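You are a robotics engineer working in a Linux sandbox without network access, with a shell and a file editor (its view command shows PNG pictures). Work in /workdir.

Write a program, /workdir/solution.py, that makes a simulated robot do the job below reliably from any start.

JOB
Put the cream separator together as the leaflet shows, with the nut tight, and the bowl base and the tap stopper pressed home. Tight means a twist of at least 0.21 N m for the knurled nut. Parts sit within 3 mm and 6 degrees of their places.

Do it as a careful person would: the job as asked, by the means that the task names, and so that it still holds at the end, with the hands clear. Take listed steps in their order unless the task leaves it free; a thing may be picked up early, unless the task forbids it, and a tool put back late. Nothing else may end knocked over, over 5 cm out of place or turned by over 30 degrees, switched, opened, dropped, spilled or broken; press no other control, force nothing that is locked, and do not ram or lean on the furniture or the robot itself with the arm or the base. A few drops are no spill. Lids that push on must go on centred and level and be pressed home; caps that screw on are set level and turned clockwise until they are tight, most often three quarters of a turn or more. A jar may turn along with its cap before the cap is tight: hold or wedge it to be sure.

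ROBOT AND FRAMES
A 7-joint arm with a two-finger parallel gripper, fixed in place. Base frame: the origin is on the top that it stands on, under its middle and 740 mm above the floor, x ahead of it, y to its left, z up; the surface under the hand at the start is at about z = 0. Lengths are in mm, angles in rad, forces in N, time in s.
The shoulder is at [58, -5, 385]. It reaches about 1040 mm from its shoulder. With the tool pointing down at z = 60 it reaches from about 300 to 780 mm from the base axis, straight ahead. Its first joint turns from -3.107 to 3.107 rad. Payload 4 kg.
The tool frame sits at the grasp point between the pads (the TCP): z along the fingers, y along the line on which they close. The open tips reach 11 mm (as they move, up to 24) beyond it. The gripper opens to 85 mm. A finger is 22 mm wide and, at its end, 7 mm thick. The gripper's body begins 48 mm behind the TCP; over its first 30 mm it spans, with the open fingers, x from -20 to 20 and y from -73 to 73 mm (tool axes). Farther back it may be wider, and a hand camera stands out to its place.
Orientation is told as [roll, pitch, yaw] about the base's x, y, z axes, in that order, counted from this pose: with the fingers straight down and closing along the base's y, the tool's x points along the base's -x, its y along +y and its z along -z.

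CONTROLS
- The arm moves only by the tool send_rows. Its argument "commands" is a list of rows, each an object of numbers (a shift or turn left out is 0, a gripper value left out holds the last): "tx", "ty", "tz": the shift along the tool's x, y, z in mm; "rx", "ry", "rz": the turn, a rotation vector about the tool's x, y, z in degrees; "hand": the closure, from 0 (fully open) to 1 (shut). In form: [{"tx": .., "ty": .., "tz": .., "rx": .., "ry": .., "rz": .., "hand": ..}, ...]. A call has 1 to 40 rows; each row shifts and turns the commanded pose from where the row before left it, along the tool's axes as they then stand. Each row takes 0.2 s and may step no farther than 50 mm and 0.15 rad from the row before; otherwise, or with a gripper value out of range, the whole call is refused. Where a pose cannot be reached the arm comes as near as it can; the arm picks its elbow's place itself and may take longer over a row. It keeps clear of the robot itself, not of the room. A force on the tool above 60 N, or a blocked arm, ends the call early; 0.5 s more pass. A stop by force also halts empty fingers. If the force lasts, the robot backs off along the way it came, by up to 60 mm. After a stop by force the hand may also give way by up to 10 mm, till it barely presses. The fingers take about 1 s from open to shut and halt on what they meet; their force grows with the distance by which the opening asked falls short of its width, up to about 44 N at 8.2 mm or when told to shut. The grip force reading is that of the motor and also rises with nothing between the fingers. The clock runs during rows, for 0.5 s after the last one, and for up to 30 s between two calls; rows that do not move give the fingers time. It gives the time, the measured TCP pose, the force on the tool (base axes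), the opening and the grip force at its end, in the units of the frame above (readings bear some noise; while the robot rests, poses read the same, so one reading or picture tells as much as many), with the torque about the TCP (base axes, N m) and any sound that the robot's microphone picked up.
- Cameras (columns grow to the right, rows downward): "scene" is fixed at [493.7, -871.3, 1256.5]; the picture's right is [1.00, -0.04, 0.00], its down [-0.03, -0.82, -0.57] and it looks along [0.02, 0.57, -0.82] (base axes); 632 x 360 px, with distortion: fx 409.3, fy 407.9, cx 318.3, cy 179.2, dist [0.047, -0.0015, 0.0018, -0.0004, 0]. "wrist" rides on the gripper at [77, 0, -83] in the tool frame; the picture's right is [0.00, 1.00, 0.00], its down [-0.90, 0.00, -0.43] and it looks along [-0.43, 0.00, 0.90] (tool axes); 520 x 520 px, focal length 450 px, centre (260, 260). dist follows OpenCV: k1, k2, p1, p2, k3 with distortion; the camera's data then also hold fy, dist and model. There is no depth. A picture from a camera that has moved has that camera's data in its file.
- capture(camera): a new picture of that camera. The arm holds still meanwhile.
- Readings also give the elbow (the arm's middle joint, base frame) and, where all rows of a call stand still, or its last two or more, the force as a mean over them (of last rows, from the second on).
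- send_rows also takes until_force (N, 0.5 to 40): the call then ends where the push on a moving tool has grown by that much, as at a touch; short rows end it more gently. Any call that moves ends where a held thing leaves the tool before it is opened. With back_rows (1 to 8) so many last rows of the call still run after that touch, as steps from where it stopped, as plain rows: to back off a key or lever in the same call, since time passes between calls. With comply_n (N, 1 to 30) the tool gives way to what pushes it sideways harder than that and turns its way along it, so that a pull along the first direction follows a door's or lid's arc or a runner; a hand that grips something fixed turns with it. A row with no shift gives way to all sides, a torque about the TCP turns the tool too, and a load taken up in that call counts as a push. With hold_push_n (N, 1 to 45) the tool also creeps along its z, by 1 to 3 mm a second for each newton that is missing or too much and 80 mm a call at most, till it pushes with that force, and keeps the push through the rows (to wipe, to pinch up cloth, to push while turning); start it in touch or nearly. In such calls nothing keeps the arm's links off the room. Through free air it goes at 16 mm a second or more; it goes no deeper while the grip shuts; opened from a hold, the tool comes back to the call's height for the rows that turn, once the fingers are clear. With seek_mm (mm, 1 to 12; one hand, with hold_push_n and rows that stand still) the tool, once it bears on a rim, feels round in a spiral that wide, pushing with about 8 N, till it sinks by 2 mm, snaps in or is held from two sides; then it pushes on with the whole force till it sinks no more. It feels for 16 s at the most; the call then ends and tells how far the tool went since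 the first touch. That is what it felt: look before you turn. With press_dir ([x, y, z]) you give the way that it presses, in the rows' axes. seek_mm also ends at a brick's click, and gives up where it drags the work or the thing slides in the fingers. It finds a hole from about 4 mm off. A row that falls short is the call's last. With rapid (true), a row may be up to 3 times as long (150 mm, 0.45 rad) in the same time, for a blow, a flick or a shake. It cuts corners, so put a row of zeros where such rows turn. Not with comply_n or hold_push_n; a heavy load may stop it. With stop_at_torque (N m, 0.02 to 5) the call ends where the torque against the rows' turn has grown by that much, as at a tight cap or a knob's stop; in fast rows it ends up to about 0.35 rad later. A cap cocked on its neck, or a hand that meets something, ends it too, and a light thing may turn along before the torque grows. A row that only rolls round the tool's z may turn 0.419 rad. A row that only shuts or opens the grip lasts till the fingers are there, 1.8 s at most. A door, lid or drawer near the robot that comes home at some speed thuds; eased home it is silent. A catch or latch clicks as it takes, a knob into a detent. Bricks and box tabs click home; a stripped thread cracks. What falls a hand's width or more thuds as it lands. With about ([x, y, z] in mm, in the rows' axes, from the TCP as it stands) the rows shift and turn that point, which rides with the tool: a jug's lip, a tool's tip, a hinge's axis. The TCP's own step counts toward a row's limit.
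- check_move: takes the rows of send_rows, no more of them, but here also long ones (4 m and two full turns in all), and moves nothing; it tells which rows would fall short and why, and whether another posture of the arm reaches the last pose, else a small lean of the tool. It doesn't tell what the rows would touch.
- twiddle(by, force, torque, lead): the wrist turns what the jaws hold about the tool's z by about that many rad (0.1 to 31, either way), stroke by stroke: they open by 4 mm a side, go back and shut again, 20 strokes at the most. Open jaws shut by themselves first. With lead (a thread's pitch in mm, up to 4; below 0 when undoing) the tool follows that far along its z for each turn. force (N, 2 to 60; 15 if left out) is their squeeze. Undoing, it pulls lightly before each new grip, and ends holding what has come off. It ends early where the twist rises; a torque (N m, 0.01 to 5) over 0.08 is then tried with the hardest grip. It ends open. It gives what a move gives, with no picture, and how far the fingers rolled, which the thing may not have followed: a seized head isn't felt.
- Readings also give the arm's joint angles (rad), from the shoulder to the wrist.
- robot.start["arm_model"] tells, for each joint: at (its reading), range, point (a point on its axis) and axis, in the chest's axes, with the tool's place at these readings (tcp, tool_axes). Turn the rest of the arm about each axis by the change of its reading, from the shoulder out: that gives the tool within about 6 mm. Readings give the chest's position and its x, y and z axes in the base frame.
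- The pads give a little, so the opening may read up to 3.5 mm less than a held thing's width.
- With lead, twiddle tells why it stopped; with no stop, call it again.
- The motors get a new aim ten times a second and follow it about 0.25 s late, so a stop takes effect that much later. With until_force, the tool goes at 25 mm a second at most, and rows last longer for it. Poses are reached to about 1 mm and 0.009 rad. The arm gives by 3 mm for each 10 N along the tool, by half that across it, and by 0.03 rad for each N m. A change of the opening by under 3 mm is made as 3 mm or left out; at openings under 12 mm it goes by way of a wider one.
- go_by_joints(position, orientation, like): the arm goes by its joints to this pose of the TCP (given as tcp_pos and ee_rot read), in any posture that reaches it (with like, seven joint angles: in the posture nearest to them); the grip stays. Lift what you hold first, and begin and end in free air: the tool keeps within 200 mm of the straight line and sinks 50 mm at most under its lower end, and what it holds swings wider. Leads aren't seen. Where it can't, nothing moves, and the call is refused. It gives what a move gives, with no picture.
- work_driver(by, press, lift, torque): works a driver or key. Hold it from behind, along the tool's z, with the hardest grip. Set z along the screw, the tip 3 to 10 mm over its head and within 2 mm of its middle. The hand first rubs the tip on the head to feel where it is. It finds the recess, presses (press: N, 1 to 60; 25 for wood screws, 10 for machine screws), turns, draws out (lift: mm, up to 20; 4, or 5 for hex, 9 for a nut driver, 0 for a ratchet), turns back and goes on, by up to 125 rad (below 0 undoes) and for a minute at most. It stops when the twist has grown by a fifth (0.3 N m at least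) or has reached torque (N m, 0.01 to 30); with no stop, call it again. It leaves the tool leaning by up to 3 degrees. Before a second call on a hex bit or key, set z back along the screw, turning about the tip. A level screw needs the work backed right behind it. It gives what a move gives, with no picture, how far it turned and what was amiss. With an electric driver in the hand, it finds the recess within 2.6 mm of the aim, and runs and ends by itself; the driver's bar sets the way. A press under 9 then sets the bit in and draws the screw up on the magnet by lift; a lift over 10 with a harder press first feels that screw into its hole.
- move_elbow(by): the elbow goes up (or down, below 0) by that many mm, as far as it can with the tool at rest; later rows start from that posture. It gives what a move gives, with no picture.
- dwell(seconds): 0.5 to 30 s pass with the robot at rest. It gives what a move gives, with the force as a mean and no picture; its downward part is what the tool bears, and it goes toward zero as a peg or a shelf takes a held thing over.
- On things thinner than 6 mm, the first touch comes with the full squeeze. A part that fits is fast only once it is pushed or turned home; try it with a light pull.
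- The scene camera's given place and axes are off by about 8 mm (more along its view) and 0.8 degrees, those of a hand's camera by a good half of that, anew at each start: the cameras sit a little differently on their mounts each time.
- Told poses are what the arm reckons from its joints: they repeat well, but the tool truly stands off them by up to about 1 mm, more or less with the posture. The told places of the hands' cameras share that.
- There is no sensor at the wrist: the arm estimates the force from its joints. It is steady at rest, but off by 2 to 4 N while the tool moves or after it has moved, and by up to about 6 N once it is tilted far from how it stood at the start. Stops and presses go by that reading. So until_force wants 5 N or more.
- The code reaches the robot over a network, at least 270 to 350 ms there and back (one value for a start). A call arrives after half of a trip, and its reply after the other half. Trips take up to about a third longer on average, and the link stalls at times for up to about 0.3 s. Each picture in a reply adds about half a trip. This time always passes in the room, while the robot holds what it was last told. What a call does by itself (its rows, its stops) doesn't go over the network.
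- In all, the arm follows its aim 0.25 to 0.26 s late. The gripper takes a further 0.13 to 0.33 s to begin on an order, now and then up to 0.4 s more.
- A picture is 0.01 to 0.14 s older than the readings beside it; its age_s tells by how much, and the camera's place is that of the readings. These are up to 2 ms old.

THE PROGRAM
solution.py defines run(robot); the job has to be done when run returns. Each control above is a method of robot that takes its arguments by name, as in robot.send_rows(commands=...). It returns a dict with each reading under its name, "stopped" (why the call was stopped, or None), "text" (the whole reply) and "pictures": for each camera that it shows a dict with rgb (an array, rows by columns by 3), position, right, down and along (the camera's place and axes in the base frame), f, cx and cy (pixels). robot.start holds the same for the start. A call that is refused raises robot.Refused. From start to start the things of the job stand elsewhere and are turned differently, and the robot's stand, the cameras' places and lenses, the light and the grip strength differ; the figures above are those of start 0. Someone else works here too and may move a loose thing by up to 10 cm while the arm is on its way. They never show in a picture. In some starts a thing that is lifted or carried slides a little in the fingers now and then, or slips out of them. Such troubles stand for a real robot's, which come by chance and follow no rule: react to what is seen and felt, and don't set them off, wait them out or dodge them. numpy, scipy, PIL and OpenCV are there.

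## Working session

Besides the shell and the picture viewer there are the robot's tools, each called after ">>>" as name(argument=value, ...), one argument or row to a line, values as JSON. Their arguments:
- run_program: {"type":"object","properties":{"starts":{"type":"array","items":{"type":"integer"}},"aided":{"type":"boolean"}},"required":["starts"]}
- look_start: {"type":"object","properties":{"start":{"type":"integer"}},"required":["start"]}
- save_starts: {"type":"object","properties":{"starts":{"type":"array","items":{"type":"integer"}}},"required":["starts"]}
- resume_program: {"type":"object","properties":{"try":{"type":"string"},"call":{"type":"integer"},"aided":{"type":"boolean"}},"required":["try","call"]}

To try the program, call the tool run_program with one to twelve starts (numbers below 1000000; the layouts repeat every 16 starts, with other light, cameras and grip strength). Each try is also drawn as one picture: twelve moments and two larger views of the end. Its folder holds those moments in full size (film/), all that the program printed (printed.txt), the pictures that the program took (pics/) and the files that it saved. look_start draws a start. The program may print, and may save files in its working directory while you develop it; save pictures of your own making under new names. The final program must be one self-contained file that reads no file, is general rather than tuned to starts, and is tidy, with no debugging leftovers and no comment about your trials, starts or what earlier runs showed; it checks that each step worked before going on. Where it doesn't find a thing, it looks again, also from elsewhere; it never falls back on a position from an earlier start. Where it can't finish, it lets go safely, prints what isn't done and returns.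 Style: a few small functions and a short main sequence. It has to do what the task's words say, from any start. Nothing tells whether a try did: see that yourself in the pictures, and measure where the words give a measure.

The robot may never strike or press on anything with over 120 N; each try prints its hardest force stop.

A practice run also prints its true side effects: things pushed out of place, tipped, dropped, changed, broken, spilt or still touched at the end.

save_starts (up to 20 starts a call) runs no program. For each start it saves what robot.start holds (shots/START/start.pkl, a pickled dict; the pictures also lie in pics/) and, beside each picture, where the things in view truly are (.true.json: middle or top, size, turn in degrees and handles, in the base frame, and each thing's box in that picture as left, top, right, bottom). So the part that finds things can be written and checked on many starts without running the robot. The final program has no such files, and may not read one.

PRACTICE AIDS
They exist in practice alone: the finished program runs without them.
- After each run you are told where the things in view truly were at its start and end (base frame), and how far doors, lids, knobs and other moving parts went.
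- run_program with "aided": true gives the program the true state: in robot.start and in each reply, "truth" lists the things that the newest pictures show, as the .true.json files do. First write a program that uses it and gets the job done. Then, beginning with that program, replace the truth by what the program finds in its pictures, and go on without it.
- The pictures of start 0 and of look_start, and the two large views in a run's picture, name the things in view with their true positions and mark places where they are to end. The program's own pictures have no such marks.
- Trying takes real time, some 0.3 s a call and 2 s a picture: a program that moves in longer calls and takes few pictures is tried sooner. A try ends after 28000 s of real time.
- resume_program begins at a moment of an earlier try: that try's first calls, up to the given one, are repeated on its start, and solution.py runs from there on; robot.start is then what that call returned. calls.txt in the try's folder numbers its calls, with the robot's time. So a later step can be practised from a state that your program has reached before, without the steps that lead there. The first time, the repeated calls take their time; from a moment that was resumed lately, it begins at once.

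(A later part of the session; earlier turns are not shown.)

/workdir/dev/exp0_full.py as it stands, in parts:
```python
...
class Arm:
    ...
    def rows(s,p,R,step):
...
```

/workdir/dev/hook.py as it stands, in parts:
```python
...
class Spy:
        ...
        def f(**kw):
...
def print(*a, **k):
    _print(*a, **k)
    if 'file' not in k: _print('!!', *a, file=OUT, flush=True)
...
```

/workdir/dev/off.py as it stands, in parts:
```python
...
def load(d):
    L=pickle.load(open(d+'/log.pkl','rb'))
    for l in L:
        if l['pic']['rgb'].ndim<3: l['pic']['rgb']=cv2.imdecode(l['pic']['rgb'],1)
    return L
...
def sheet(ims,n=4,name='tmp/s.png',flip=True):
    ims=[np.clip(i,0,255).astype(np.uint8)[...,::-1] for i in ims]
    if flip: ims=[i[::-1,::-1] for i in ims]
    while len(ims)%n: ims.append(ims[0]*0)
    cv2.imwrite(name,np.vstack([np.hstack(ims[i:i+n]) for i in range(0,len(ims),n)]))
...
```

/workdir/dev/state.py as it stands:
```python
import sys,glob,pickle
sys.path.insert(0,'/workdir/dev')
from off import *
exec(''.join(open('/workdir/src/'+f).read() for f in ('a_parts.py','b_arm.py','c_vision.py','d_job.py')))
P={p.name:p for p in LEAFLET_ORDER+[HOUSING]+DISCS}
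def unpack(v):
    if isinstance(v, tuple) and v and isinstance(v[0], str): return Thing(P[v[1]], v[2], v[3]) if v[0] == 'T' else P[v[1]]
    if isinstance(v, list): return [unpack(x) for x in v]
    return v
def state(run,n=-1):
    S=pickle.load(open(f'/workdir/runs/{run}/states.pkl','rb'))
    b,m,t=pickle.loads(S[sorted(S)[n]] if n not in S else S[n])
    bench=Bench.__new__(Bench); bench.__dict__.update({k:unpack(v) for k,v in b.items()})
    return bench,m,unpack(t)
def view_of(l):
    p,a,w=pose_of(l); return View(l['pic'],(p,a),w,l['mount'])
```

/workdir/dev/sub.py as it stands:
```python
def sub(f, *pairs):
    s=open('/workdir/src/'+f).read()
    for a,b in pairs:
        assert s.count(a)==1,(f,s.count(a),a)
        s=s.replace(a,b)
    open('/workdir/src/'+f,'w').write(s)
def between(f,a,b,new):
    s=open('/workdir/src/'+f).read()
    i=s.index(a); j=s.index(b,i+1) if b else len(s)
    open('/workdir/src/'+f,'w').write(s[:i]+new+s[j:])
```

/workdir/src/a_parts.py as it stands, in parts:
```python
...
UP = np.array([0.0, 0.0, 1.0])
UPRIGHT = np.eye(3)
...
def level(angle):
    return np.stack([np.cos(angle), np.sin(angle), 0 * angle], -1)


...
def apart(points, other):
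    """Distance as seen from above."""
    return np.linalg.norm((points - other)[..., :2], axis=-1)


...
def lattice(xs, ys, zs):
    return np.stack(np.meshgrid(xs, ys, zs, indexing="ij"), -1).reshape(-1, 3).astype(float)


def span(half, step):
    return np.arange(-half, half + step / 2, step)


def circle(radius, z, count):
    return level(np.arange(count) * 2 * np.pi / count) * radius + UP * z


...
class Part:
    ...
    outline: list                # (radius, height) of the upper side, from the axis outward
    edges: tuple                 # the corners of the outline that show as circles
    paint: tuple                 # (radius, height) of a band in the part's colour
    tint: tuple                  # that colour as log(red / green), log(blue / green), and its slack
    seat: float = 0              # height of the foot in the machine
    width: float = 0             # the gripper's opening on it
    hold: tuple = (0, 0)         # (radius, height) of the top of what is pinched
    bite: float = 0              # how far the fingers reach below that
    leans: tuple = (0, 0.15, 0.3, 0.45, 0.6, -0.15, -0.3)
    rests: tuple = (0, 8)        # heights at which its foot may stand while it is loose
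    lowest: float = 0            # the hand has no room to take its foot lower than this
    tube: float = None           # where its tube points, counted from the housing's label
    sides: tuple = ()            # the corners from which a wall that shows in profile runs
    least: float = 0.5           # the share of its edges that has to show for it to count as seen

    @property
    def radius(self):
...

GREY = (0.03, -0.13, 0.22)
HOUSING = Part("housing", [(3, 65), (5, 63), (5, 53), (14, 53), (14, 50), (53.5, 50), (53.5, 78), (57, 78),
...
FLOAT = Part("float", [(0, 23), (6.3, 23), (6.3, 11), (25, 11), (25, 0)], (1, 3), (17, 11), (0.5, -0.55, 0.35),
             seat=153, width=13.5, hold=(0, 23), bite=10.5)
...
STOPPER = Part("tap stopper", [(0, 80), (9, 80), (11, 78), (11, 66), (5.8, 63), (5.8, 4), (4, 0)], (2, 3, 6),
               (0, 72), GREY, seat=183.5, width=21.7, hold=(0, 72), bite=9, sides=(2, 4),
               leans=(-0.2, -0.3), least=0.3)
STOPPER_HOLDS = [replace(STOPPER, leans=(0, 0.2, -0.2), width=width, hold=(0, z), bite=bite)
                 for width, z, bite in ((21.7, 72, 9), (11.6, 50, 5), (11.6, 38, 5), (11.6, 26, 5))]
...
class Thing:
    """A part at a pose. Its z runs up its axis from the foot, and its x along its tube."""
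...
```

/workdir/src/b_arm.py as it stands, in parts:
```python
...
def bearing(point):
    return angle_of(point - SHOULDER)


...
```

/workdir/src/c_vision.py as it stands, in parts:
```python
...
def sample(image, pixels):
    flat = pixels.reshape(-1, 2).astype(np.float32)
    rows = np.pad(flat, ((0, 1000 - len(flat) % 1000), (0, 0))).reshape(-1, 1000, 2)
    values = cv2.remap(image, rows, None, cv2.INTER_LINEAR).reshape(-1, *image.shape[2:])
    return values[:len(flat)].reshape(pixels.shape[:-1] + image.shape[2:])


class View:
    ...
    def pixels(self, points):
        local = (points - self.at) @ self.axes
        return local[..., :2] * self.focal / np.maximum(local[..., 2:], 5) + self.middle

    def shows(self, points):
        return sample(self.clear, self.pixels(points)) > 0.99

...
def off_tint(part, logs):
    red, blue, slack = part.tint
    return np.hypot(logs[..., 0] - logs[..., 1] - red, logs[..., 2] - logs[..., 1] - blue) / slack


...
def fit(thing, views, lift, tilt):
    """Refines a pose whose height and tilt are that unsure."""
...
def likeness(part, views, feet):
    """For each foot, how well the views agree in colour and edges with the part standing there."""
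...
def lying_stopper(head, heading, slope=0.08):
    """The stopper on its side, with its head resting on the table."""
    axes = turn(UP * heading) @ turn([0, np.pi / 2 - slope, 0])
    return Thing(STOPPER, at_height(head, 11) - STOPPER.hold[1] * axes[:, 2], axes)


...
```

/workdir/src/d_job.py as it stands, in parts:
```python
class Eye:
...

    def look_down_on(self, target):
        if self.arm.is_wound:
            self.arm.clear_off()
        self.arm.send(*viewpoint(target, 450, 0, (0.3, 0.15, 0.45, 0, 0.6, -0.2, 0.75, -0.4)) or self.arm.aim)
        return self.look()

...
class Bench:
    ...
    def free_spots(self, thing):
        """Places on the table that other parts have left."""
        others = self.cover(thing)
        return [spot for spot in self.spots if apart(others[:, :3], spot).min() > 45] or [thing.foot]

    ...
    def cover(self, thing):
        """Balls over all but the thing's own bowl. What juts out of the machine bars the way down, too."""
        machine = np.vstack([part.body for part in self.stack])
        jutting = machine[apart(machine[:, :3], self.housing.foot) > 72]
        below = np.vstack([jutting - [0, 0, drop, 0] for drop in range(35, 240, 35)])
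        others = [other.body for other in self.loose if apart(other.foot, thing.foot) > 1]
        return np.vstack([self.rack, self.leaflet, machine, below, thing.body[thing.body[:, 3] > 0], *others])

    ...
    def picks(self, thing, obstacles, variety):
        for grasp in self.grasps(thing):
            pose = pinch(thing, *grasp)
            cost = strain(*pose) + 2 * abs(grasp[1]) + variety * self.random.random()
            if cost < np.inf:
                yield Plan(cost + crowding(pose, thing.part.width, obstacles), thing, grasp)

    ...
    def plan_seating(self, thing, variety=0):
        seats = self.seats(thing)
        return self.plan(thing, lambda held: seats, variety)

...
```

```bash
cd /workdir; for f in runs/036*/dev.txt runs/040*/dev.txt runs/041*/dev.txt; do echo "$(basename $(dirname $f) | cut -c5-) $(sed -n '/== sealing ring/,/== milk distr/p' $f | grep -E 'picked|held|lowered|seated' | head -4 | sed -E 's/ +\[[0-9]+\] #[0-9]+//; s/at=\[[^]]*\]//; s/picked cost=[0-9.]+//; s/lean=0.85//; s/hold=4//; s/tilt [0-9]+//; s/lowered //' | tr -s ' ' | tr '\n' '|' | cut -c1-290)"; done; head -3 runs/041_start52/dev.txt | cut -c1-520
```

```text
start19  swing=-1.45 side=-1 w=5.7| #77 send [] p=[355.7, -401.3, 139.5] F=[-0.2, 1.4, -0.9] w=0.0 stopped in row 4: the held thing left the tool +3.3s| seated NONE q=0.34/0.38 d=[1.5 0.2 1.2] turn=[-1.8 4.6 -0. ] err [184.8 431. 44. ] | seated NONE q=0.34/0.39 d=[ 0.6 -2.7 1.6] turn=[4.6 1. 0. ] 
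start20  swing=1.77 side=1 w=5.2| held q=0.60/0.81 d=[-0.7 -2. 2.2] turn=[-5.4 -1.2 0. ] err [-0.7 0.9 -0.1] | ok swing=1.74 lean=0.95 dz=9.1 miss=[-0.2 0.8]| seated q=0.70/0.81 d=[ 1.2 -0.8 -0.1] turn=[1.1 3.8 0. ] err [ 1.1 -1.1 -0. ] |
start21  swing=1.78 side=1 w=5.3| held q=0.60/0.82 d=[-0.9 -4.5 3.9] turn=[-0.1 0.1 -0. ] err [-0. -0.9 1.6] | ok swing=1.49 dz=10.8 miss=[-0.9 0.4]| seated q=0.77/0.77 d=[ 0.2 1. -0.1] turn=[-0. 1.8 -0. ] err [ 0.3 -0.1 -0.1] |
start22  swing=-1.33 side=-1 w=5.5| held q=0.60/0.73 d=[-2. 1.6 0. ] turn=[ 0. 0. -0.] err [-1.8 0. -2.5] | ok swing=-1.69 dz=6.2 miss=[0.4 0.7]| seated q=0.74/0.76 d=[0.9 1.5 2.5] turn=[-1.8 2. 0. ] err [0.4 0.6 0.1] |
start23  swing=1.80 side=1 w=5.2| held q=0.68/0.83 d=[-1.6 -1.2 0.8] turn=[-5.6 -0. -0. ] err [-1. 1.7 -0.7] | ok swing=1.53 lean=0.94 dz=6.6 miss=[-0.1 -0.6]| seated q=0.75/0.76 d=[ 1.2 -0.9 -0.5] turn=[-0.2 1. 0. ] err [ 0.9 0.3 -0.4] |
start24  swing=1.79 side=1 w=5.2| held q=0.65/0.72 d=[-0.3 -5.2 0. ] turn=[-0. -0. -0.] err [-1.2 -0.8 -0.4] | ok swing=1.72 dz=7.1 miss=[ 0.3 -0.5]| seated q=0.66/0.73 d=[1. 0.6 0.3] turn=[-1.8 4.1 -0. ] err [-0.2 -0.6 0.6] |
start25  swing=1.77 side=1 w=5.2| held q=0.67/0.81 d=[-0.8 -0.5 0.6] turn=[-5.4 -1.3 0. ] err [-1.7 2. -1.1] | ok swing=1.73 lean=0.94 dz=7.5 miss=[-0.1 0.1]| seated q=0.72/0.72 d=[ 0.8 -0.9 -1.2] turn=[ 0.1 0.6 -0. ] err [ 0.3 0.5 -2. ] |
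start26  swing=1.82 side=1 w=5.7| held q=0.53/0.74 d=[-1.7 -0.1 2. ] turn=[-8.4 0.1 -0. ] err [-1.4 1.9 -0.7] | ok swing=1.53 lean=1.00 dz=7.6 miss=[0.7 1. ]| seated q=0.68/0.70 d=[ 1.1 0.9 -0.2] turn=[ 0. 0.2 -0. ] err [ 0.7 -0.1 -0.1] |
start27  swing=1.75 side=1 w=5.5| held q=0.57/0.74 d=[-0.9 -2.3 3.7] turn=[-2.8 0.2 -0. ] err [-0.8 0.3 0.3] | ok swing=1.53 lean=0.89 dz=10.1 miss=[0.3 0.1]| seated q=0.77/0.77 d=[ 0.4 -1.4 -0.1] turn=[-0.3 1.6 0. ] err [ 0.3 -0.8 0.4] |
start28  swing=-1.42 side=-1 w=5.9| held q=0.63/0.80 d=[-1.5 0.1 1.8] turn=[ 5.4 1.3 -0. ] err [-1. -1.4 -0.3] | ok swing=-1.48 lean=0.94 dz=10.2 miss=[-0.1 -0.4]| seated q=0.68/0.70 d=[ 0.9 1.1 -0.7] turn=[ 0.2 1.1 -0. ] err [ 0.6 0.2 -0.8] |
start30  swing=1.91 side=1 w=5.6| held q=0.63/0.80 d=[-1.2 -4.1 3.7] turn=[-0. 0.2 0. ] err [-0.7 -0.5 1.8] | ok swing=1.57 dz=10.3 miss=[-0. -0.8]| seated q=0.65/0.68 d=[ 0.5 -0.2 -1.3] turn=[-0.1 1.7 0. ] err [-0.7 0.2 -1.1] |
start31  swing=1.77 side=1 w=5.6| held q=0.64/0.82 d=[-0.7 -4.5 2.9] turn=[-0.1 0.1 0. ] err [-0.2 -0.7 2. ] | ok swing=1.52 dz=10.2 miss=[0.2 0.3]| seated q=0.78/0.80 d=[0.3 0.8 0.1] turn=[0.1 1.6 0. ] err [-0.6 -0.7 0. ] |
start32  swing=1.82 side=1 w=5.7| seated NONE q=0.34/0.39 d=[2.6 0.7 1.7] turn=[-1.9 4.5 -0. ] err [ 89.7 224.7 43. ] | seated NONE q=0.32/0.37 d=[-1.2 -1.7 0.6] turn=[ 4.1 -4.4 0.1] err [ 86.3 222.5 41.9] | seated NONE q=0.36/0.39 d=[2.6 0. 2. ] turn=[1.3 4.7 0. ] err [ 89.7 224.1 43.3] |
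start33  swing=1.80 side=1 w=5.6| held q=0.61/0.73 d=[-1. -1.8 0.5] turn=[-5.4 -1.2 0. ] err [-2.5 1.5 -1.6] | ok swing=1.73 lean=0.95 dz=7.5 miss=[-0.1 0.6]| seated q=0.57/0.60 d=[ 0.5 -0.4 -1.5] turn=[-0.1 0.7 -0. ] err [-0.3 -0.5 -1.7] |
start34 
start35  swing=-1.45 side=-1 w=5.5| held q=0.68/0.82 d=[-2.7 -1.7 0. ] turn=[ 0. -0. 0.] err [-2.5 -2.1 -2.6] | ok swing=-1.49 dz=4.7 miss=[0.4 0.9]| seated q=0.70/0.76 d=[ 1.2 -0.3 0.3] turn=[1.4 4.2 0. ] err [-0.3 -0.8 0.4] |
start36  swing=1.77 side=1 w=5.5| held q=0.65/0.81 d=[-1.2 -2.2 0. ] turn=[-0. -0. 0.] err [-2.2 -0.5 -2. ] | ok swing=1.74 dz=7.8 miss=[ 0.2 -0.5]| seated q=0.73/0.78 d=[ 0.4 -0.3 0.4] turn=[1.3 3.5 0. ] err [-0.4 -1. 0.4] |
start37  swing=1.78 side=1 w=5.6| held q=0.61/0.80 d=[ 0.1 -3.3 3.3] turn=[-0.1 0.1 0. ] err [ 0. -0.1 1.4] | ok swing=1.49 dz=10.0 miss=[ 1.1 -0.2]| seated q=0.74/0.75 d=[-0.2 -0.6 -0.1] turn=[-0.6 1.3 0. ] err [ 0.7 -0.5 0.3] |
start38  swing=1.81 side=1 w=5.5| held q=0.65/0.81 d=[-0.2 -2.2 3. ] turn=[-0. 0.2 -0. ] err [-0.8 0.4 1.6] | ok swing=1.73 dz=9.5 miss=[-0.3 0.9]| seated q=0.66/0.68 d=[ 1. -0.2 -0.7] turn=[-0.3 1.1 -0. ] err [ 0.8 0.5 -1. ] |
start40  swing=1.79 side=1 w=5.2| held q=0.56/0.80 d=[-0.5 -2. 3.9] turn=[-0.1 0.1 -0. ] err [-0.8 -0. 2.2] | ok swing=1.73 dz=9.9 miss=[-0.8 0.1]| seated q=0.74/0.75 d=[ 1.8 0.5 -0.6] turn=[-0.6 0.8 -0. ] err [ 0.1 0.2 -0.3] |
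start41  swing=-1.37 side=-1 w=5.5| held q=0.41/0.74 d=[-1.7 2.2 1.8] turn=[8.4 0.2 0. ] err [-1. -1.1 -0.4] | ok swing=-1.71 lean=0.99 dz=9.3 miss=[-1.5 -0.6]| seated q=0.72/0.72 d=[ 1.4 0.4 -1. ] turn=[-0. 1. 0.] err [ 0.7 0.3 -1.1] |
start44  swing=1.73 side=1 w=5.6| held q=0.58/0.74 d=[-1.1 -0.4 5. ] turn=[-2.9 -0.5 0. ] err [-0.9 -0.5 2.5] | ok swing=1.71 lean=0.90 dz=9.4 miss=[0.4 1.5]| seated q=0.66/0.77 d=[ 0.1 1.2 -0.2] turn=[0.3 3.4 0.1] err [-0.1 0.9 0.7] |
start45  swing=1.84 side=1 w=5.5| held q=0.64/0.76 d=[-2.5 0.2 0. ] turn=[-0. 0. 0.] err [-2.8 1.4 -2.2] | ok swing=1.52 dz=7.0 miss=[0.8 0.7]| seated q=0.70/0.70 d=[ 1.5 -0.8 -0.8] turn=[-0.2 1. -0. ] err [-0.1 0.8 -1. ] |
start47  swing=1.77 side=1 w=5.7| held q=0.63/0.75 d=[-2.4 0.1 1.9] turn=[-5.5 0. -0. ] err [-1.7 2.4 -0.9] | ok swing=1.54 lean=0.94 dz=8.5 miss=[1. 0.4]| seated q=0.69/0.77 d=[ 1.3 -0. 0.3] turn=[1.3 4.1 0. ] err [-0.8 0.7 0.5] |
start48  swing=1.82 side=-1 w=5.7| held q=0.57/0.68 d=[ 2.2 -0.3 3.3] turn=[-2.8 -0.9 -0. ] | ok swing=1.83 lean=0.90 dz=10.2 miss=[ 0.8 -1.1]| seated q=0.69/0.69 d=[ 1. 0.7 -1. ] turn=[-0.5 0.7 0. ] |
start49  swing=1.80 side=1 w=5.7| held q=0.62/0.81 d=[-1.2 -2.2 3.7] turn=[-0.1 -0. 0. ] | ok swing=1.73 dz=11.2 miss=[-0.7 0.6]| seated q=0.65/0.65 d=[ 0.4 -0.6 -0.5] turn=[-0.5 0.9 -0. ] |
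start50  swing=-1.46 side=-1 w=5.2| held q=0.61/0.75 d=[ 0.6 -2.1 3.5] turn=[1.2 2.5 0. ] | ok swing=-1.57 lean=0.90 dz=8.6 miss=[ 0.2 -1. ]| seated q=0.74/0.74 d=[ 1. 0.3 -0.9] turn=[-0.9 0.7 0. ] |
start51  swing=-1.45 side=-1 w=5.8| held q=0.64/0.85 d=[-0.9 1.7 3.2] turn=[ 0. 0.1 -0. ] | ok swing=-1.50 dz=10.4 miss=[-0.4 -0.2]| seated q=0.64/0.73 d=[ 0.9 -0. 0.2] turn=[1. 3.9 0. ] |
start52  swing=1.76 side=1 w=5.6| held q=0.58/0.73 d=[-1.3 2.5 2.4] turn=[-5.5 -1.2 -0. ] | ok swing=1.74 lean=0.95 dz=10.1 miss=[0. 0.4]| seated q=0.68/0.68 d=[ 0.2 -0.7 -0.7] turn=[-0.2 1.7 0. ] |
start53  swing=1.78 side=1 w=5.6| held q=0.54/0.78 d=[-1.4 -2.1 4.1] turn=[-2.8 0.3 -0. ] | ok swing=1.51 lean=0.90 dz=11.0 miss=[-1.3 -0.6]| seated q=0.66/0.77 d=[ 0.9 -0.3 0.2] turn=[1.2 4. 0. ] |
start54  swing=1.81 side=1 w=5.3| held q=0.62/0.81 d=[-0.8 -2.7 1.4] turn=[-2.9 -0.6 0. ] | ok swing=1.73 lean=0.90 dz=7.4 miss=[0.7 1. ]| seated q=0.68/0.73 d=[ 2.9 -2. 2.6] turn=[1.5 4.2 0. ] |
start55  swing=1.80 side=1 w=5.2| held q=0.71/0.81 d=[-2.3 -3.4 0. ] turn=[-0. -0. 0.] | ok swing=1.51 dz=6.8 miss=[-0.2 0.5]| seated q=0.65/0.75 d=[ 0.6 -0.2 -0.3] turn=[1. 4.3 0.1] |
start56  swing=1.79 side=1 w=5.2| held q=0.61/0.79 d=[-0.9 -3. 1.6] turn=[-2.9 -0.7 0. ] | ok swing=1.73 lean=0.90 dz=8.4 miss=[-0.3 0.3]| seated q=0.65/0.69 d=[ 0.2 1.4 -1. ] turn=[ 0.4 1.6 -0. ] |
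start57  swing=1.77 side=1 w=5.3| held q=0.15/0.83 d=[ 1.7 -6. 1.6] turn=[-3.1 -0.8 0. ] | ok swing=1.72 lean=0.90 dz=7.4 miss=[-0.2 1.1]| seated q=0.61/0.63 d=[ 0.1 0.6 -1.1] turn=[-0.7 0.7 -0. ] |
start58  swing=1.82 side=1 w=5.2| held q=0.73/0.84 d=[-2. -2.4 0. ] turn=[-0. -0. -0.] | ok swing=1.52 lean=0.84 dz=3.7 miss=[ 1.7 -0.1]| seated q=0.63/0.72 d=[ 1.8 -0.4 1.5] turn=[-0.6 5.1 -0.1] |
start59  swing=1.75 side=1 w=5.3| held q=0.63/0.78 d=[-0.2 -2.2 2.9] turn=[-0.1 0.1 -0. ] | ok swing=1.52 dz=9.8 miss=[-0.6 0.6]| seated q=0.72/0.73 d=[ 0.9 0.1 -1. ] turn=[-0.4 1.1 -0. ] |
loose 18/19 ilk tank[ 262 -171    0] lk spout[628 145   0] am spout[749 253   0]  chamber[407 -28   0] owl base[727  19   0] owl hood[838 106   0] tributor[ 655 -101    0] owl disc[ 446 -305   20] owl disc[ 501 -250   20] owl disc[ 390 -360   20] owl disc[ 392 -251   20] owl disc[ 448 -196   20] owl disc[ 337 -306   20] owl disc[ 557 -195   20] top disc[ 503 -141   20] rled nut[602 -13   0]  stopper[ 268 -376    5] ing ring[ 331 -411   18]
loose 18/19 ilk tank[ 262 -171    0] lk spout[628 145   0] am spout[749 253   0]  chamber[407 -28   0] owl base[727  19   0] owl hood[838 106   0] tributor[ 656 -101    0] owl disc[ 446 -305   20] owl disc[ 501 -250   20] owl disc[ 392 -251   20] owl disc[ 390 -360   20] owl disc[ 337 -305   20] owl disc[ 448 -196   20] owl disc[ 557 -195   20] top disc[ 503 -141   20] rled nut[602 -12   0]  stopper[ 254 -373    5] ing ring[ 331 -411   18]
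    #66 go_b [[520.0, 0.0, 380.0], [0, 0, 3.141592653589793], [0, 0.3, 0, 1.6, 0, 1.25, 0]] p=[519.9, -0.6, 380.4] F=[-0.3, 0.7, 4.2] w=85.0   [0.068, 0.379, 0.105, 1.468, -0.04, 1.292, 0.038] None
```

```bash
cd /workdir; grep -n "^loose\|== float #" runs/041_start52/dev.txt | cut -c1-120; cat > tmp/a.py <<'P'
exec(open('/workdir/dev/state.py').read())
L=load('runs/041_start52')
b,m,t=state('041_start52',0)
idx=[i for i,l in enumerate(L) if l['name'].startswith('look_down_on')]
print(idx)
foot=np.array([903.,207,0]); ims=[]
for i in idx[:40]:
    L[i]['mount']=m; v=view_of(L[i])
    if v.shows(foot[None]+UP*23)[0]:
        feet=foot+lattice(span(5,1),span(5,1),[0])
        s=likeness(FLOAT,[v],feet); f=fit(Thing(FLOAT,foot,UPRIGHT),[v],0.1,1e-4)
        band=sample(v.logs,v.pixels(foot+circle(17,11,8)))
        print(i,round(s.max(),2),round(f.quality,2),off_tint(FLOAT,band).round(1),(band[:,0]-band[:,1]).mean().round(2),(band[:,2]-band[:,1]).mean().round(2),np.exp(band).mean(0))
        x,y=v.pixels(foot).astype(int); im=np.pad(L[i]['pic']['rgb'],((60,60),(60,60),(0,0)))[y:y+120,x:x+120]; ims.append(cv2.resize(im,None,fx=2,fy=2))
sheet(ims,6,flip=False)
P
python3 tmp/a.py
```

```text
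1:loose 18/19 ilk tank[ 262 -171    0] lk spout[628 145   0] am spout[749 253   0]  chamber[407 -28   0] owl base[727  1
2:loose 18/19 ilk tank[ 262 -171    0] lk spout[628 145   0] am spout[749 253   0]  chamber[407 -28   0] owl base[727  1
4:loose 18/19 ilk tank[ 262 -171    0] lk spout[628 145   0] am spout[749 253   0]  chamber[407 -28   0] owl base[727  1
26:loose 16/17 tributor[709 -39   0]
129:== float #511 t=1113.7 real=2692 cpu=164
130:loose 3/3 float[903 208   0]
[0, 7, 8, 9, 10, 11, 12, 13, 14, 15, 16, 17, 18, 19, 20, 21, 22, 23, 24, 25, 26, 27, 28, 29, 30, 31, 32, 33, 34, 35, 49, 50, 51, 52, 53, 54, 55, 56, 117, 118, 119, 120, 121, 122, 123, 124]
17 0.26 0.82 [2.1 2.1 0.8 1.  1.1 1.1 1.1 2.1] 0.16 -0.19 [157.55 122.99  91.27]
18 0.27 0.82 [1.2 1.1 1.  0.8 0.7 0.8 1.1 1.1] 0.23 -0.34 [255.83 204.34 145.39]
26 0.0 0.9 [1.3 1.3 1.3 1.2 1.1 1.2 1.2 1.2] 0.16 -0.29 [256.29 219.23 164.5 ]
34 0.0 0.79 [1.3 1.3 1.2 1.1 1.  0.9 1.2 1.3] 0.17 -0.31 [256.29 217.22 159.1 ]
35 0.54 0.86 [0.9 1.  1.1 1.  1.  0.8 0.8 0.8] 0.27 -0.33 [238.1  182.53 130.93]
55 0.0 0.9 [1.1 1.2 1.2 1.  1.  1.  1.1 1.1] 0.23 -0.29 [251.73 199.64 149.7 ]
```

View /workdir/tmp/s.png

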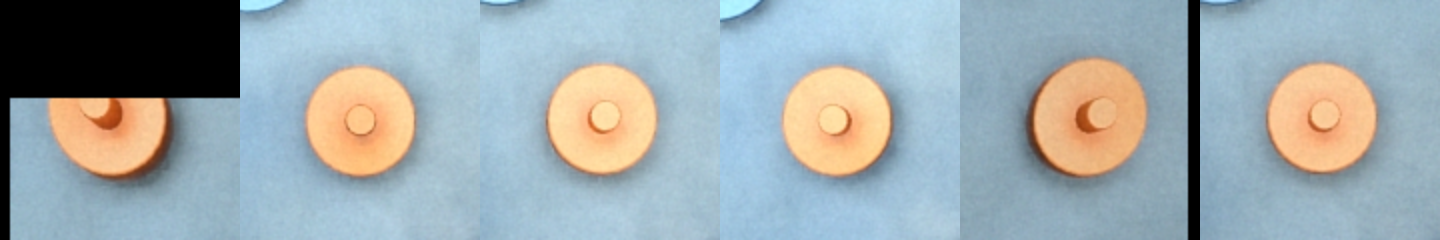

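```bash
cd /workdir; cat > tmp/a.py <<'P'
exec(open('/workdir/dev/state.py').read())
import collections
D=collections.defaultdict(list)
for d in sorted(glob.glob('runs/036*')+glob.glob('runs/04[01]*')):
    L=pickle.load(open(d+'/log.pkl','rb')); b,m,t=state(d[5:],0)
    V=[]
    for l in L[12:20]:
        l['pic']['rgb']=cv2.imdecode(l['pic']['rgb'],1); l['mount']=m; V.append(view_of(l))
    for th in b.loose:
        if th.part is STOPPER: continue
        pts=th.foot+circle(*th.part.paint,8); rows=[]
        for v in V:
            if v.shows(pts).all():
                band=sample(v.logs,v.pixels(pts)); 
                rows.append([np.sort(off_tint(th.part,band))[4],np.median(band[:,0]-band[:,1]),np.median(band[:,2]-band[:,1])])
        if rows: D[th.part.name].append((d[-2:],np.array(rows)))
pickle.dump(dict(D),open('tmp/tints.pkl','wb'))
for k,v in D.items():
    A=np.vstack([r for _,r in v]); best=np.array([np.median(r[:,0]) for _,r in v])
    print(f"{k:18s} {P[k].tint} red {np.percentile(A[:,1],[1,10,50,90,99])} blue {np.percentile(A[:,2],[1,10,50,90,99])} worst {np.sort(best)[-4:]}")
P
python3 tmp/a.py
```

```text
milk tank          (0.03, -0.13, 0.22) red [-0.07 -0.04 -0.    0.04  0.08] blue [-0.19 -0.13 -0.05  0.    0.  ] worst [0.61 0.63 0.64 0.64]
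milk spout         (-0.3, 0.2, 0.25) red [-0.41 -0.36 -0.24 -0.15 -0.07] blue [0.04 0.09 0.16 0.24 0.29] worst [0.79 0.83 0.99 1.09]
cream spout        (0.14, -0.75, 0.35) red [0.09 0.11 0.16 0.22 0.25] blue [-0.85 -0.81 -0.72 -0.66 -0.63] worst [0.35 0.35 0.38 0.38]
float chamber      (0.03, -0.13, 0.22) red [-0.03 -0.    0.04  0.09  0.14] blue [-0.23 -0.19 -0.14 -0.1  -0.04] worst [0.45 0.48 0.5  0.72]
bowl base          (0.03, -0.13, 0.22) red [-0.04 -0.02  0.    0.04  0.15] blue [-0.22 -0.14 -0.02  0.    0.01] worst [0.62 0.63 0.67 0.73]
bowl hood          (0.03, -0.13, 0.22) red [-0.04 -0.01  0.    0.07  0.12] blue [-0.21 -0.15 -0.    0.    0.02] worst [0.63 0.63 0.63 0.67]
milk distributor   (0.25, -1.0, 0.4) red [0.15 0.17 0.23 0.29 0.36] blue [-1.11 -1.03 -0.97 -0.9  -0.86] worst [0.49 0.52 0.54 0.55]
bowl disc          (0.03, -0.13, 0.22) red [-0.06 -0.02  0.03  0.09  0.13] blue [-0.25 -0.22 -0.15 -0.1  -0.06] worst [0.73 0.78 0.79 0.82]
top disc           (0.03, -0.13, 0.22) red [-0.05 -0.02  0.01  0.06  0.08] blue [-0.19 -0.15 -0.09 -0.05 -0.  ] worst [0.49 0.54 0.55 0.6 ]
float              (0.5, -0.55, 0.35) red [0.15 0.31 0.41 0.49 0.54] blue [-0.59 -0.55 -0.46 -0.39 -0.33] worst [0.78 0.79 1.14 1.22]
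knurled nut        (0.15, -0.6, 0.66) red [-0.02 -0.    0.14  0.3   0.36] blue [-1.06 -1.02 -0.77 -0.13 -0.05] worst [0.78 0.78 0.79 0.82]
sealing ring       (0.06, -0.17, 0.3) red [-0.    0.03  0.08  0.14  0.2 ] blue [-0.28 -0.25 -0.19 -0.13 -0.1 ] worst [0.36 0.44 0.56 0.61]
```

```bash
cd /workdir; for f in runs/036*/dev.txt runs/041*/dev.txt; do echo "$(basename $(dirname $f) | cut -c5-) $(sed -n '/== tap stopper/,$p' $f | grep -E 'picked|lowered|seated|snap' | head -7 | sed -E 's/ +\[[0-9]+\] #[0-9]+//; s/at=\[[^]]*\]//; s/picked //; s/side=1//; s/tilt [0-9]+//; s/lowered //; s/miss=.*//; s/w=.*//; s/turn=.*//; s/F=.*//' | tr -s ' ' | tr '\n' '|' | cut -c1-330)"; done; cat > tmp/a.py <<'P'
exec(open('/workdir/dev/state.py').read())
b,m,t=state('041_start57')
st=b.loose[0]; b.loose=[]
print(st.foot, st.axes[:,2], [round(p.cost,1) for h in STOPPER_HOLDS for p in b.picks(replace(st,part=h),b.cover(st),0)])
for spot in b.free_spots(st):
    print(spot.round(), round(apart(spot,b.housing.foot)), [round(b.plan_seating(lying_stopper(spot+30*level(h),h)).cost,1) for h in bearing(spot)+span(3.2,0.4)])
P
python3 tmp/a.py
```

```text
start19 
start20  cost=4.6 swing=-2.32 lean=-0.3 hold=72 | FAILED swing=-1.55 lean=1.37 dz=14.7 | ok swing=-1.56 lean=1.37 dz=-0.3 | seated q=0.71/0.71 d=[ 0.4 -0.2 -0.1] | #511 send [40] p=[515.4, 46.9, 287.1] |
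start21 
start22  cost=1.9 swing=-0.70 lean=-0.3 hold=72 | ok swing=1.50 lean=1.19 dz=1.5 | seated q=0.70/0.70 d=[-0.6 -0.2 0.3] | #552 send [40] p=[513.0, 48.2, 286.3] |
start23  cost=3.0 swing=-0.10 lean=-0.3 hold=72 | ok swing=1.38 lean=1.20 dz=0.5 | seated q=0.64/0.64 d=[-0.7 0.6 0. ] | #508 send [40] p=[513.6, 44.9, 287.3] |
start24 
start25  cost=26.9 swing=-0.28 lean=0 hold=72 | FAILED swing=-2.39 lean=-0.01 dz=137.5 | FAILED swing=-2.39 lean=-0.00 dz=136.5 | FAILED swing=-2.39 lean=-0.01 dz=137.6 | FAILED swing=-2.39 lean=-0.01 dz=137.4 | FAILED swing=-2.38 lean=-0.01 dz=137.7 | FAILED swing=-2.39 lean=-0.01 dz=136.5 |
start26  cost=5.9 swing=2.15 lean=-0.3 hold=72 | ok swing=1.54 lean=1.09 dz=0.6 | seated q=0.49/0.49 d=[ 0.6 0.1 -0. ] | #584 send [40] p=[515.0, 45.7, 286.5] |
start27  cost=2.5 swing=-2.48 lean=-0.3 hold=72 | ok swing=1.38 lean=1.20 dz=-0.0 | seated q=0.73/0.73 d=[-0.4 0.2 0.1] | #504 send [40] p=[514.6, 44.7, 287.0] |
start28 
start30  cost=1.9 swing=-0.34 lean=0.2 hold=50 | ok swing=2.36 lean=0.07 dz=0.9 | cost=2.1 swing=-0.92 lean=-0.3 hold=72 | ok swing=-1.50 lean=1.20 dz=-0.5 | seated q=0.58/0.58 d=[1.4 0.8 0.6] | #526 send [40] p=[480.2, 12.1, 286.9] |
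start31  cost=2.0 swing=-0.12 lean=-0.2 hold=72 | FAILED swing=-2.37 lean=-0.21 dz=140.1 | FAILED swing=-2.37 lean=-0.22 dz=137.6 | ok swing=-2.38 lean=-0.24 dz=0.3 | cost=2.0 swing=0.86 lean=-0.3 hold=72 | FAILED swing=1.35 lean=1.21 dz=17.0 | FAILED swing=1.35 lean=1.22 dz=17.2 |
start48  cost=1.9 swing=-0.90 lean=-0.3 hold=72 | ok swing=1.43 lean=1.21 dz=0.4 | seated q=0.55/0.55 d=[-0.3 0.5 -0.2] | #512 send [40] p=[513.9, 46.8, 287.0] |
start49  cost=2.0 swing=1.04 lean=-0.3 hold=72 | ok swing=1.36 lean=1.20 dz=-0.4 | seated q=0.58/0.58 d=[-0.5 0.2 -0.3] | #530 send [40] p=[513.3, 46.8, 287.1] |
start50  cost=1.8 swing=-0.34 lean=-0.3 hold=72 | ok swing=-1.34 lean=1.21 dz=0.1 | seated q=0.57/0.57 d=[0.2 1. 0.3] | #552 send [40] p=[329.4, 397.0, 286.9] |
start51  cost=2.5 swing=-1.93 lean=-0.3 hold=72 | FAILED swing=-1.52 lean=1.25 dz=14.1 | FAILED swing=-1.53 lean=1.25 dz=13.3 | FAILED swing=-1.53 lean=1.24 dz=14.7 | ok swing=-1.54 lean=1.24 dz=-0.7 | seated q=0.67/0.67 d=[ 0.5 -0.4 0.3] | #553 send [40] p=[513.3, 46.3, 286.8] |
start52  cost=4.4 swing=-2.33 lean=-0.3 hold=72 | ok swing=-1.35 lean=1.36 dz=1.2 | seated q=0.66/0.66 d=[-0.9 -0.2 0.3] | #601 send [40] p=[513.3, 47.3, 287.0] |
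start53  cost=0.6 swing=-2.05 lean=0 hold=26 | ok swing=-0.84 lean=0.01 dz=0.6 | cost=2.0 swing=-0.90 lean=-0.3 hold=72 | ok swing=-1.39 lean=1.20 dz=-0.1 | seated q=0.66/0.66 d=[0.2 0. 0.3] | #568 send [40] p=[514.4, 46.1, 286.9] |
start54 
start55  cost=3.2 swing=-0.10 lean=-0.3 hold=72 | ok swing=1.41 lean=1.19 dz=2.0 | seated q=0.67/0.67 d=[-0.1 -0. 0.4] | #536 send [40] p=[515.4, 45.5, 287.4] |
start56  cost=1.9 swing=-0.28 lean=-0.3 hold=72 | ok swing=-1.47 lean=1.20 dz=1.5 | seated q=0.46/0.46 d=[-0.1 -0.6 0.2] | #545 send [40] p=[513.8, 45.5, 287.3] |
start57  cost=235.2 swing=-0.28 lean=0.2 hold=50 | FAILED swing=-2.36 lean=0.17 dz=118.2 | FAILED swing=-2.36 lean=0.16 dz=118.8 | FAILED swing=-2.35 lean=0.17 dz=118.3 | FAILED swing=-2.36 lean=0.17 dz=118.3 | FAILED swing=-2.35 lean=0.17 dz=116.0 | FAILED swing=-2.36 lean=0.16 dz=115.4 |
start58  cost=4.9 swing=2.16 lean=-0.3 hold=72 | ok swing=1.56 lean=1.10 dz=-0.3 | seated q=0.61/0.61 d=[-0.2 0.2 0.5] | #509 send [40] p=[513.2, 46.4, 287.0] |
start59  cost=2.5 swing=-2.48 lean=-0.3 hold=72 | ok swing=1.41 lean=1.21 dz=0.6 | seated q=0.66/0.66 d=[0.2 0.1 0.5] | #526 send [40] p=[514.0, 46.5, 287.0] |
[ 175.14 -366.27    5.25] [0.   1.   0.08] [np.float64(0.0), np.float64(1.7), np.float64(0.4), np.float64(0.0), np.float64(1.0), np.float64(0.4), np.float64(0.0), np.float64(0.7), np.float64(0.4), np.float64(0.0), np.float64(0.4), np.float64(0.4)]
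[ 229. -144.    0.] 342 [inf, inf, inf, inf, np.float64(3.4), np.float64(1.9), np.float64(1.9), np.float64(1.8), np.float64(1.9), np.float64(1.8), np.float64(2.0), np.float64(1.9), np.float64(3.4), inf, inf, inf, inf]
[596. 150.  -0.] 133 [inf, inf, np.float64(5191.9), np.float64(3910.7), np.float64(2290.1), np.float64(397.4), np.float64(73.7), np.float64(28.2), np.float64(5.4), np.float64(2.3), np.float64(1.9), np.float64(2.0), np.float64(2.1), np.float64(6.1), np.float64(216.5), inf, inf]
[745. 253.   0.] 311 [inf, inf, np.float64(2.4), inf, inf, inf, inf, inf, inf, inf, inf, inf, inf, np.float64(2.8), np.float64(2.4), inf, inf]
[393.   0.   0.] 128 [inf, inf, np.float64(4.5), np.float64(2.3), np.float64(2.4), np.float64(121.0), np.float64(1294.4), np.float64(3115.4), np.float64(4675.7), np.float64(5092.6), np.float64(4305.2), np.float64(2827.6), np.float64(1013.6), np.float64(66.8), np.float64(4.6), inf, inf]
[905. 168.   0.] 410 [inf, inf, inf, inf, inf, inf, inf, inf, inf, inf, inf, inf, inf, inf, inf, inf, inf]
[749.  42.   0.] 236 [inf, inf, np.float64(2.4), np.float64(2.3), inf, inf, inf, inf, inf, inf, inf, inf, inf, np.float64(2.2), np.float64(8.1), inf, inf]
[685. -30.   0.] 188 [inf, inf, np.float64(2.4), np.float64(2.2), np.float64(2.1), np.float64(2.4), inf, inf, inf, inf, inf, np.float64(2.4), np.float64(2.1), np.float64(39.8), np.float64(1177.2), inf, inf]
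```

```bash
cd /workdir; for r in 036_start20 041_start51 036_start22 036_start23 036_start26 036_start27 036_start30; do sed -n '/== tap stopper/,$p' runs/$r/dev.txt | grep -v "send \[" | cut -c1-170; done
```

```text
== tap stopper #475 t=965.1 real=1869 cpu=49
  [97] #482 lying q=0.29/0.68 d=[ 7.5 -1.7  0.2] turn=[-2.6 -8.9  3.7] at=[ 263.  -371.4   17.1] err [-0.6 -1.6 -0.2] tilt 95
  [98] #485 loose q=0.67/0.67 d=[-0.4  0.2 -0. ] turn=[-0.  -0.2 -0.1] at=[ 262.6 -371.3   17.3] err [-1.  -1.5 -0.1] tilt 95
  picked cost=4.6 swing=-2.32 lean=-0.3 side=1 hold=72 w=21.6
  [99] #493 held q=0.67/0.67 d=[-0.5 -2.   0. ] turn=[0.4 1.4 0. ] at=[511.   44.7 266.3] err [-1.1 -1.7 -0.7] tilt 1
  lowered FAILED swing=-1.55 lean=1.37 dz=14.7 miss=[ 0.5 -0.7]
  [100] #498 held q=0.69/0.69 d=[0.2 0.2 0. ] turn=[0.1 0.2 0. ] at=[513.9  46.5 267.3] err [-1.  -0.7 -0.7] tilt 1
  lowered ok swing=-1.56 lean=1.37 dz=-0.3 miss=[-0.8 -0.1]
  [102] #507 seated q=0.71/0.71 d=[ 0.4 -0.2 -0.1] turn=[ 0.3 -0.1  0. ] at=[514.   46.4 183.4] err [-0.1 -0.8 -0.6] tilt 0
end #515 t=1046.6 real=1956 cpu=51
== tap stopper #510 t=1045.3 real=2244 cpu=97
  [108] #516 lying q=0.25/0.62 d=[-8.4  2.6 -0.3] turn=[ 0.8 -4.1 -2.4] at=[ 239.7 -310.4   10.2] 
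  [109] #519 loose q=0.62/0.62 d=[ 1.5  0.5 -0. ] turn=[-0.1  0.4  1.2] at=[ 240.9 -308.4    9.7] 
  picked cost=2.5 swing=-1.93 lean=-0.3 side=1 hold=72 w=21.8
  [110] #527 held q=0.57/0.68 d=[ 0.  -0.9  0. ] turn=[-0.2 -0.2 -0. ] at=[512.7  44.8 264.4] 
  lowered FAILED swing=-1.52 lean=1.25 dz=14.1 miss=[-1.2 -0.2]
  [111] #531 held q=0.60/0.68 d=[-0.1  0.2  0. ] turn=[-0.1 -0.1  0. ] at=[512.1  46.  264.7] 
  lowered FAILED swing=-1.53 lean=1.25 dz=13.3 miss=[-0.9 -0.2]
  [112] #536 held q=0.61/0.69 d=[0.2 0.1 0. ] turn=[-0.1 -0.   0. ] at=[511.6  44.8 265.7] 
  lowered FAILED swing=-1.53 lean=1.24 dz=14.7 miss=[-0.5 -0.4]
  [113] #540 held q=0.62/0.67 d=[-0.2  0.2  0. ] turn=[-0.1  0.1  0. ] at=[514.1  45.8 264.8] 
  lowered ok swing=-1.54 lean=1.24 dz=-0.7 miss=[-0.4 -0. ]
  [115] #549 seated q=0.67/0.67 d=[ 0.5 -0.4  0.3] turn=[ 0.1 -0.1 -0. ] at=[513.1  45.3 183.6] 
end #557 t=1143.0 real=2371 cpu=100
== tap stopper #521 t=1062.0 real=2077 cpu=60
  [113] #528 lying q=0.72/0.72 d=[-5.2 -4.1  0.3] turn=[ 0.5 -0.1  1.5] at=[ 177.8 -273.5    6.2] err [0.5 1.3 0. ] tilt 86
  [114] #531 loose q=0.76/0.76 d=[ 0.2 -0.5 -0. ] turn=[-0.   0.   0.1] at=[ 178.  -273.9    6.1] err [ 0.7  0.8 -0. ] tilt 86
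  picked cost=1.9 swing=-0.70 lean=-0.3 side=1 hold=72 w=21.5
  [115] #539 held q=0.61/0.66 d=[ 0.8  0.  -0. ] turn=[-0.1  0.3 -0. ] at=[513.6  48.6 265.4] err [ 0.9 -0.2  0.4] tilt 0
  lowered ok swing=1.50 lean=1.19 dz=1.5 miss=[-0.2 -0.6]
  [117] #548 seated q=0.70/0.70 d=[-0.6 -0.2  0.3] turn=[ 0.1 -0.1  0. ] at=[512.9  47.9 183.5] err [-0.2  0.8 -0.5] tilt 0
end #556 t=1133.0 real=2156 cpu=62
== tap stopper #477 t=936.4 real=1735 cpu=46
  [96] #484 lying q=0.55/0.55 d=[-0.2  7.8  8.4] turn=[ 0.2  0.  -0.7] at=[ 250.8 -346.7   13.8] err [-0.4 -0.3 -0.1] tilt 85
  [97] #487 loose q=0.61/0.61 d=[-0.1  0.  -0. ] turn=[-0. -0.  0.] at=[ 250.7 -346.6   13.7] err [-0.6 -0.3 -0.2] tilt 85
  picked cost=3.0 swing=-0.10 lean=-0.3 side=1 hold=72 w=21.6
  [98] #495 held q=0.65/0.67 d=[ 0.8  0.6 -0. ] turn=[-0.2 -0.2 -0. ] at=[514.3  46.  265.7] err [ 0.3 -0.  -0.3] tilt 1
  lowered ok swing=1.38 lean=1.20 dz=0.5 miss=[-0.1  1. ]
  [100] #504 seated q=0.64/0.64 d=[-0.7  0.6  0. ] turn=[-0.1 -0.2  0. ] at=[513.2  45.6 183.6] err [ 0.1 -0.3 -0.4] tilt 0
end #512 t=1006.0 real=1796 cpu=48
== tap stopper #553 t=1114.7 real=1928 cpu=73
  [123] #560 lying q=0.60/0.60 d=[-0.8  2.7 -0.1] turn=[ 3.3 -2.8 -1.8] at=[ 149.7 -403.9   -0.3] err [ 0.1  1.6 -0.1] tilt 79
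  [124] #563 loose q=0.74/0.74 d=[-1.2 -1.2 -0. ] turn=[ 0.7 -0.7 -0.1] at=[ 148.6 -404.9   -1.6] err [-1.1  0.5 -0.7] tilt 79
  picked cost=5.9 swing=2.15 lean=-0.3 side=1 hold=72 w=21.6
  [125] #571 held q=0.62/0.66 d=[ 0.1 -0.9 -0. ] turn=[0.3 0.  0. ] at=[514.   45.9 265.9] err [-0.1 -0.4 -0.1] tilt 1
  lowered ok swing=1.54 lean=1.09 dz=0.6 miss=[-0.2  0.6]
  [127] #580 seated q=0.49/0.49 d=[ 0.6  0.1 -0. ] turn=[-0.  -0.2  0. ] at=[514.5  45.9 183.6] err [ 0.4 -0.1 -0.4] tilt 0
end #588 t=1185.6 real=2001 cpu=75
== tap stopper #473 t=942.5 real=1990 cpu=43
  [95] #480 lying q=0.30/0.68 d=[ 5.5 -4.   0.3] turn=[-0.5 -1.3 -3.5] at=[ 348.5 -493.9    7.3] err [ 0.3 -0.3  0.5] tilt 86
  [96] #483 loose q=0.76/0.76 d=[ 0.2  0.2 -0. ] turn=[ 0.1  0.4 -0.1] at=[ 348.6 -493.8    6.8] err [ 0.5 -0.1  0.3] tilt 86
  picked cost=2.5 swing=-2.48 lean=-0.3 side=1 hold=72 w=21.4
  [97] #491 held q=0.71/0.71 d=[ 0.5 -0.8 -0. ] turn=[-0.1 -0.3  0. ] at=[515.3  44.8 265.6] err [ 0.3 -1.1 -0.4] tilt 1
  lowered ok swing=1.38 lean=1.20 dz=-0.0 miss=[-0.6 -0.4]
  [99] #500 seated q=0.73/0.73 d=[-0.4  0.2  0.1] turn=[ 0.  -0.1 -0. ] at=[514.1  45.7 184.1] err [-0.  -0.3  0.1] tilt 0
end #508 t=1021.4 real=2075 cpu=45
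== tap stopper #473 t=937.3 real=1665 cpu=45
  [95] #480 lying q=0.39/0.61 d=[0.8 7.5 0.3] turn=[-10.3   0.5   3.6] at=[ 186.6 -411.5   18.5] err [-0.8  0.2  1.5] tilt 94
  [96] #483 loose q=0.68/0.68 d=[ 0.3 -0.1 -0. ] turn=[ 0.2 -0.   0. ] at=[ 186.9 -411.7   18.3] err [-0.5  0.1  1.5] tilt 94
  picked cost=1.9 swing=-0.34 lean=0.2 side=1 hold=50 w=12.0
  [97] #491 held q=0.61/0.75 d=[-0.7 -0.2 -0.7] turn=[-2.6 -1.1  0.2] at=[319.8 -67.5 263.1] err [-0.3  0.1  0.2] tilt 84
  lowered ok swing=2.36 lean=0.07 dz=0.9 miss=[-1.9  1.3]
  [99] #502 lying q=0.67/0.67 d=[-1.2  1.   0. ] turn=[ 0.6  0.2 -0.5] at=[320.9 -66.    6.1] err [-0.5  0.3 -0.2] tilt 86
  [100] #505 loose q=0.73/0.73 d=[ 0.3  0.  -0. ] turn=[-0.   0.   0.1] at=[321.  -66.    6.1] err [-0.3  0.3 -0.2] tilt 86
  picked cost=2.1 swing=-0.92 lean=-0.3 side=1 hold=72 w=21.6
  [101] #512 held q=0.70/0.70 d=[-0.6 -0.   0. ] turn=[0.3 0.1 0. ] at=[477.8  12.3 266.5] err [-1.3  1.1 -1.5] tilt 1
  lowered ok swing=-1.50 lean=1.20 dz=-0.5 miss=[1.  0.5]
  [103] #522 seated q=0.58/0.58 d=[1.4 0.8 0.6] turn=[ 0.1 -0.1 -0. ] at=[479.2  12.1 184.3] err [-0.8  1.   0.3] tilt 0
end #530 t=1064.5 real=1779 cpu=49
```

```bash
cd /workdir; python3 - <<'P'
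import sys; sys.path.insert(0,'dev')
from sub import sub
sub('a_parts.py',("GREY = (0.03, -0.13, 0.22)","GREY = (0.03, -0.12, 0.27)"),("(-0.3, 0.2, 0.25)","(-0.23, 0.17, 0.28)"),("(0.5, -0.55, 0.35)","(0.36, -0.44, 0.38)"),("(0.15, -0.6, 0.66)","(0.15, -0.6, 0.7)"),
("(0, 0.15, 0.3, 0.45, 0.6, -0.15, -0.3)","(0, 0.15, 0.3, 0.45, 0.6, 0.8, -0.15, -0.3)"))
P
cat > tmp/cases.py <<'P'
exec(open('/workdir/dev/state.py').read())
out=[]
for d in sorted(glob.glob('runs/040*')+['runs/036_start24']):
    L=pickle.load(open(d+'/log.pkl','rb'))
    i=20; seen={}
    while i<len(L):
        if L[i]['name'].startswith('look_down_on'):
            V=L[i:i+8]; T={}
            for l in V:
                for x in l['truth'] or []:
                    if x['tilt']>3 and 'leaflet' not in x['name'] and 'stopper' not in x['name']: T[x['name'],x['tilt']]=x
            for k,x in T.items():
                seen[k]=seen.get(k,0)+1
                if seen[k]<=2: print(d,i,L[i]['name'],x['name'],np.round(x['centre']),x['tilt'],x['yaw']); out.append((d,i,x))
            i+=8
        else: i+=1
pickle.dump(out,open('tmp/cases.pkl','wb'))
print(out[0])
P
python3 tmp/cases.py
```

```text
runs/036_start24 115 look_down_on bowl disc bowl disc [581. -40.   7.] 180 164.0
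runs/036_start24 136 look_down_on bowl disc bowl disc [581. -40.   7.] 180 164.0
runs/040_start32 29 look_down_on sealing ring sealing ring [ 426. -178.   22.] 33 64.0
runs/040_start32 41 look_down_on sealing ring sealing ring [ 426. -178.   22.] 33 64.0
runs/040_start35 62 look_down_on bowl disc bowl disc [481.  38.  78.] 55 76.0
runs/040_start36 84 look_down_on bowl disc bowl disc [ 557. -127.   12.] 161 80.0
runs/040_start36 97 look_down_on bowl disc bowl disc [ 557. -127.   12.] 161 80.0
runs/040_start36 107 look_down_on bowl disc bowl disc [662. -18.   7.] 180 106.0
runs/040_start36 128 look_down_on bowl disc bowl disc [663. -18.   7.] 180 106.0
runs/040_start38 41 look_down_on bowl disc bowl disc [ 420. -220.   28.] 30 41.0
runs/040_start38 62 look_down_on bowl disc bowl disc [ 420. -220.   28.] 30 41.0
runs/040_start41 33 look_down_on milk distributor milk distributor [733. -25.  19.] 112 -42.0
runs/040_start41 45 look_down_on milk distributor milk distributor [733. -25.  19.] 112 -42.0
runs/040_start44 100 look_down_on bowl disc bowl disc [ 447. -228.   15.] 180 -37.0
runs/040_start44 111 look_down_on bowl disc bowl disc [ 704. -180. -733.] 180 166.0
runs/040_start45 88 look_down_on bowl disc bowl disc [ 319. -212.   18.] 134 139.0
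runs/040_start45 108 look_down_on bowl disc bowl disc [ 319. -212.   18.] 134 139.0
('runs/036_start24', 115, {'name': 'bowl disc', 'centre': [581.0, -40.0, 7.0], 'size': [60.0, 60.0, 14.0], 'yaw': 164.0, 'tilt': 180, 'foot_top_z': [0.0, 14.0]})
```

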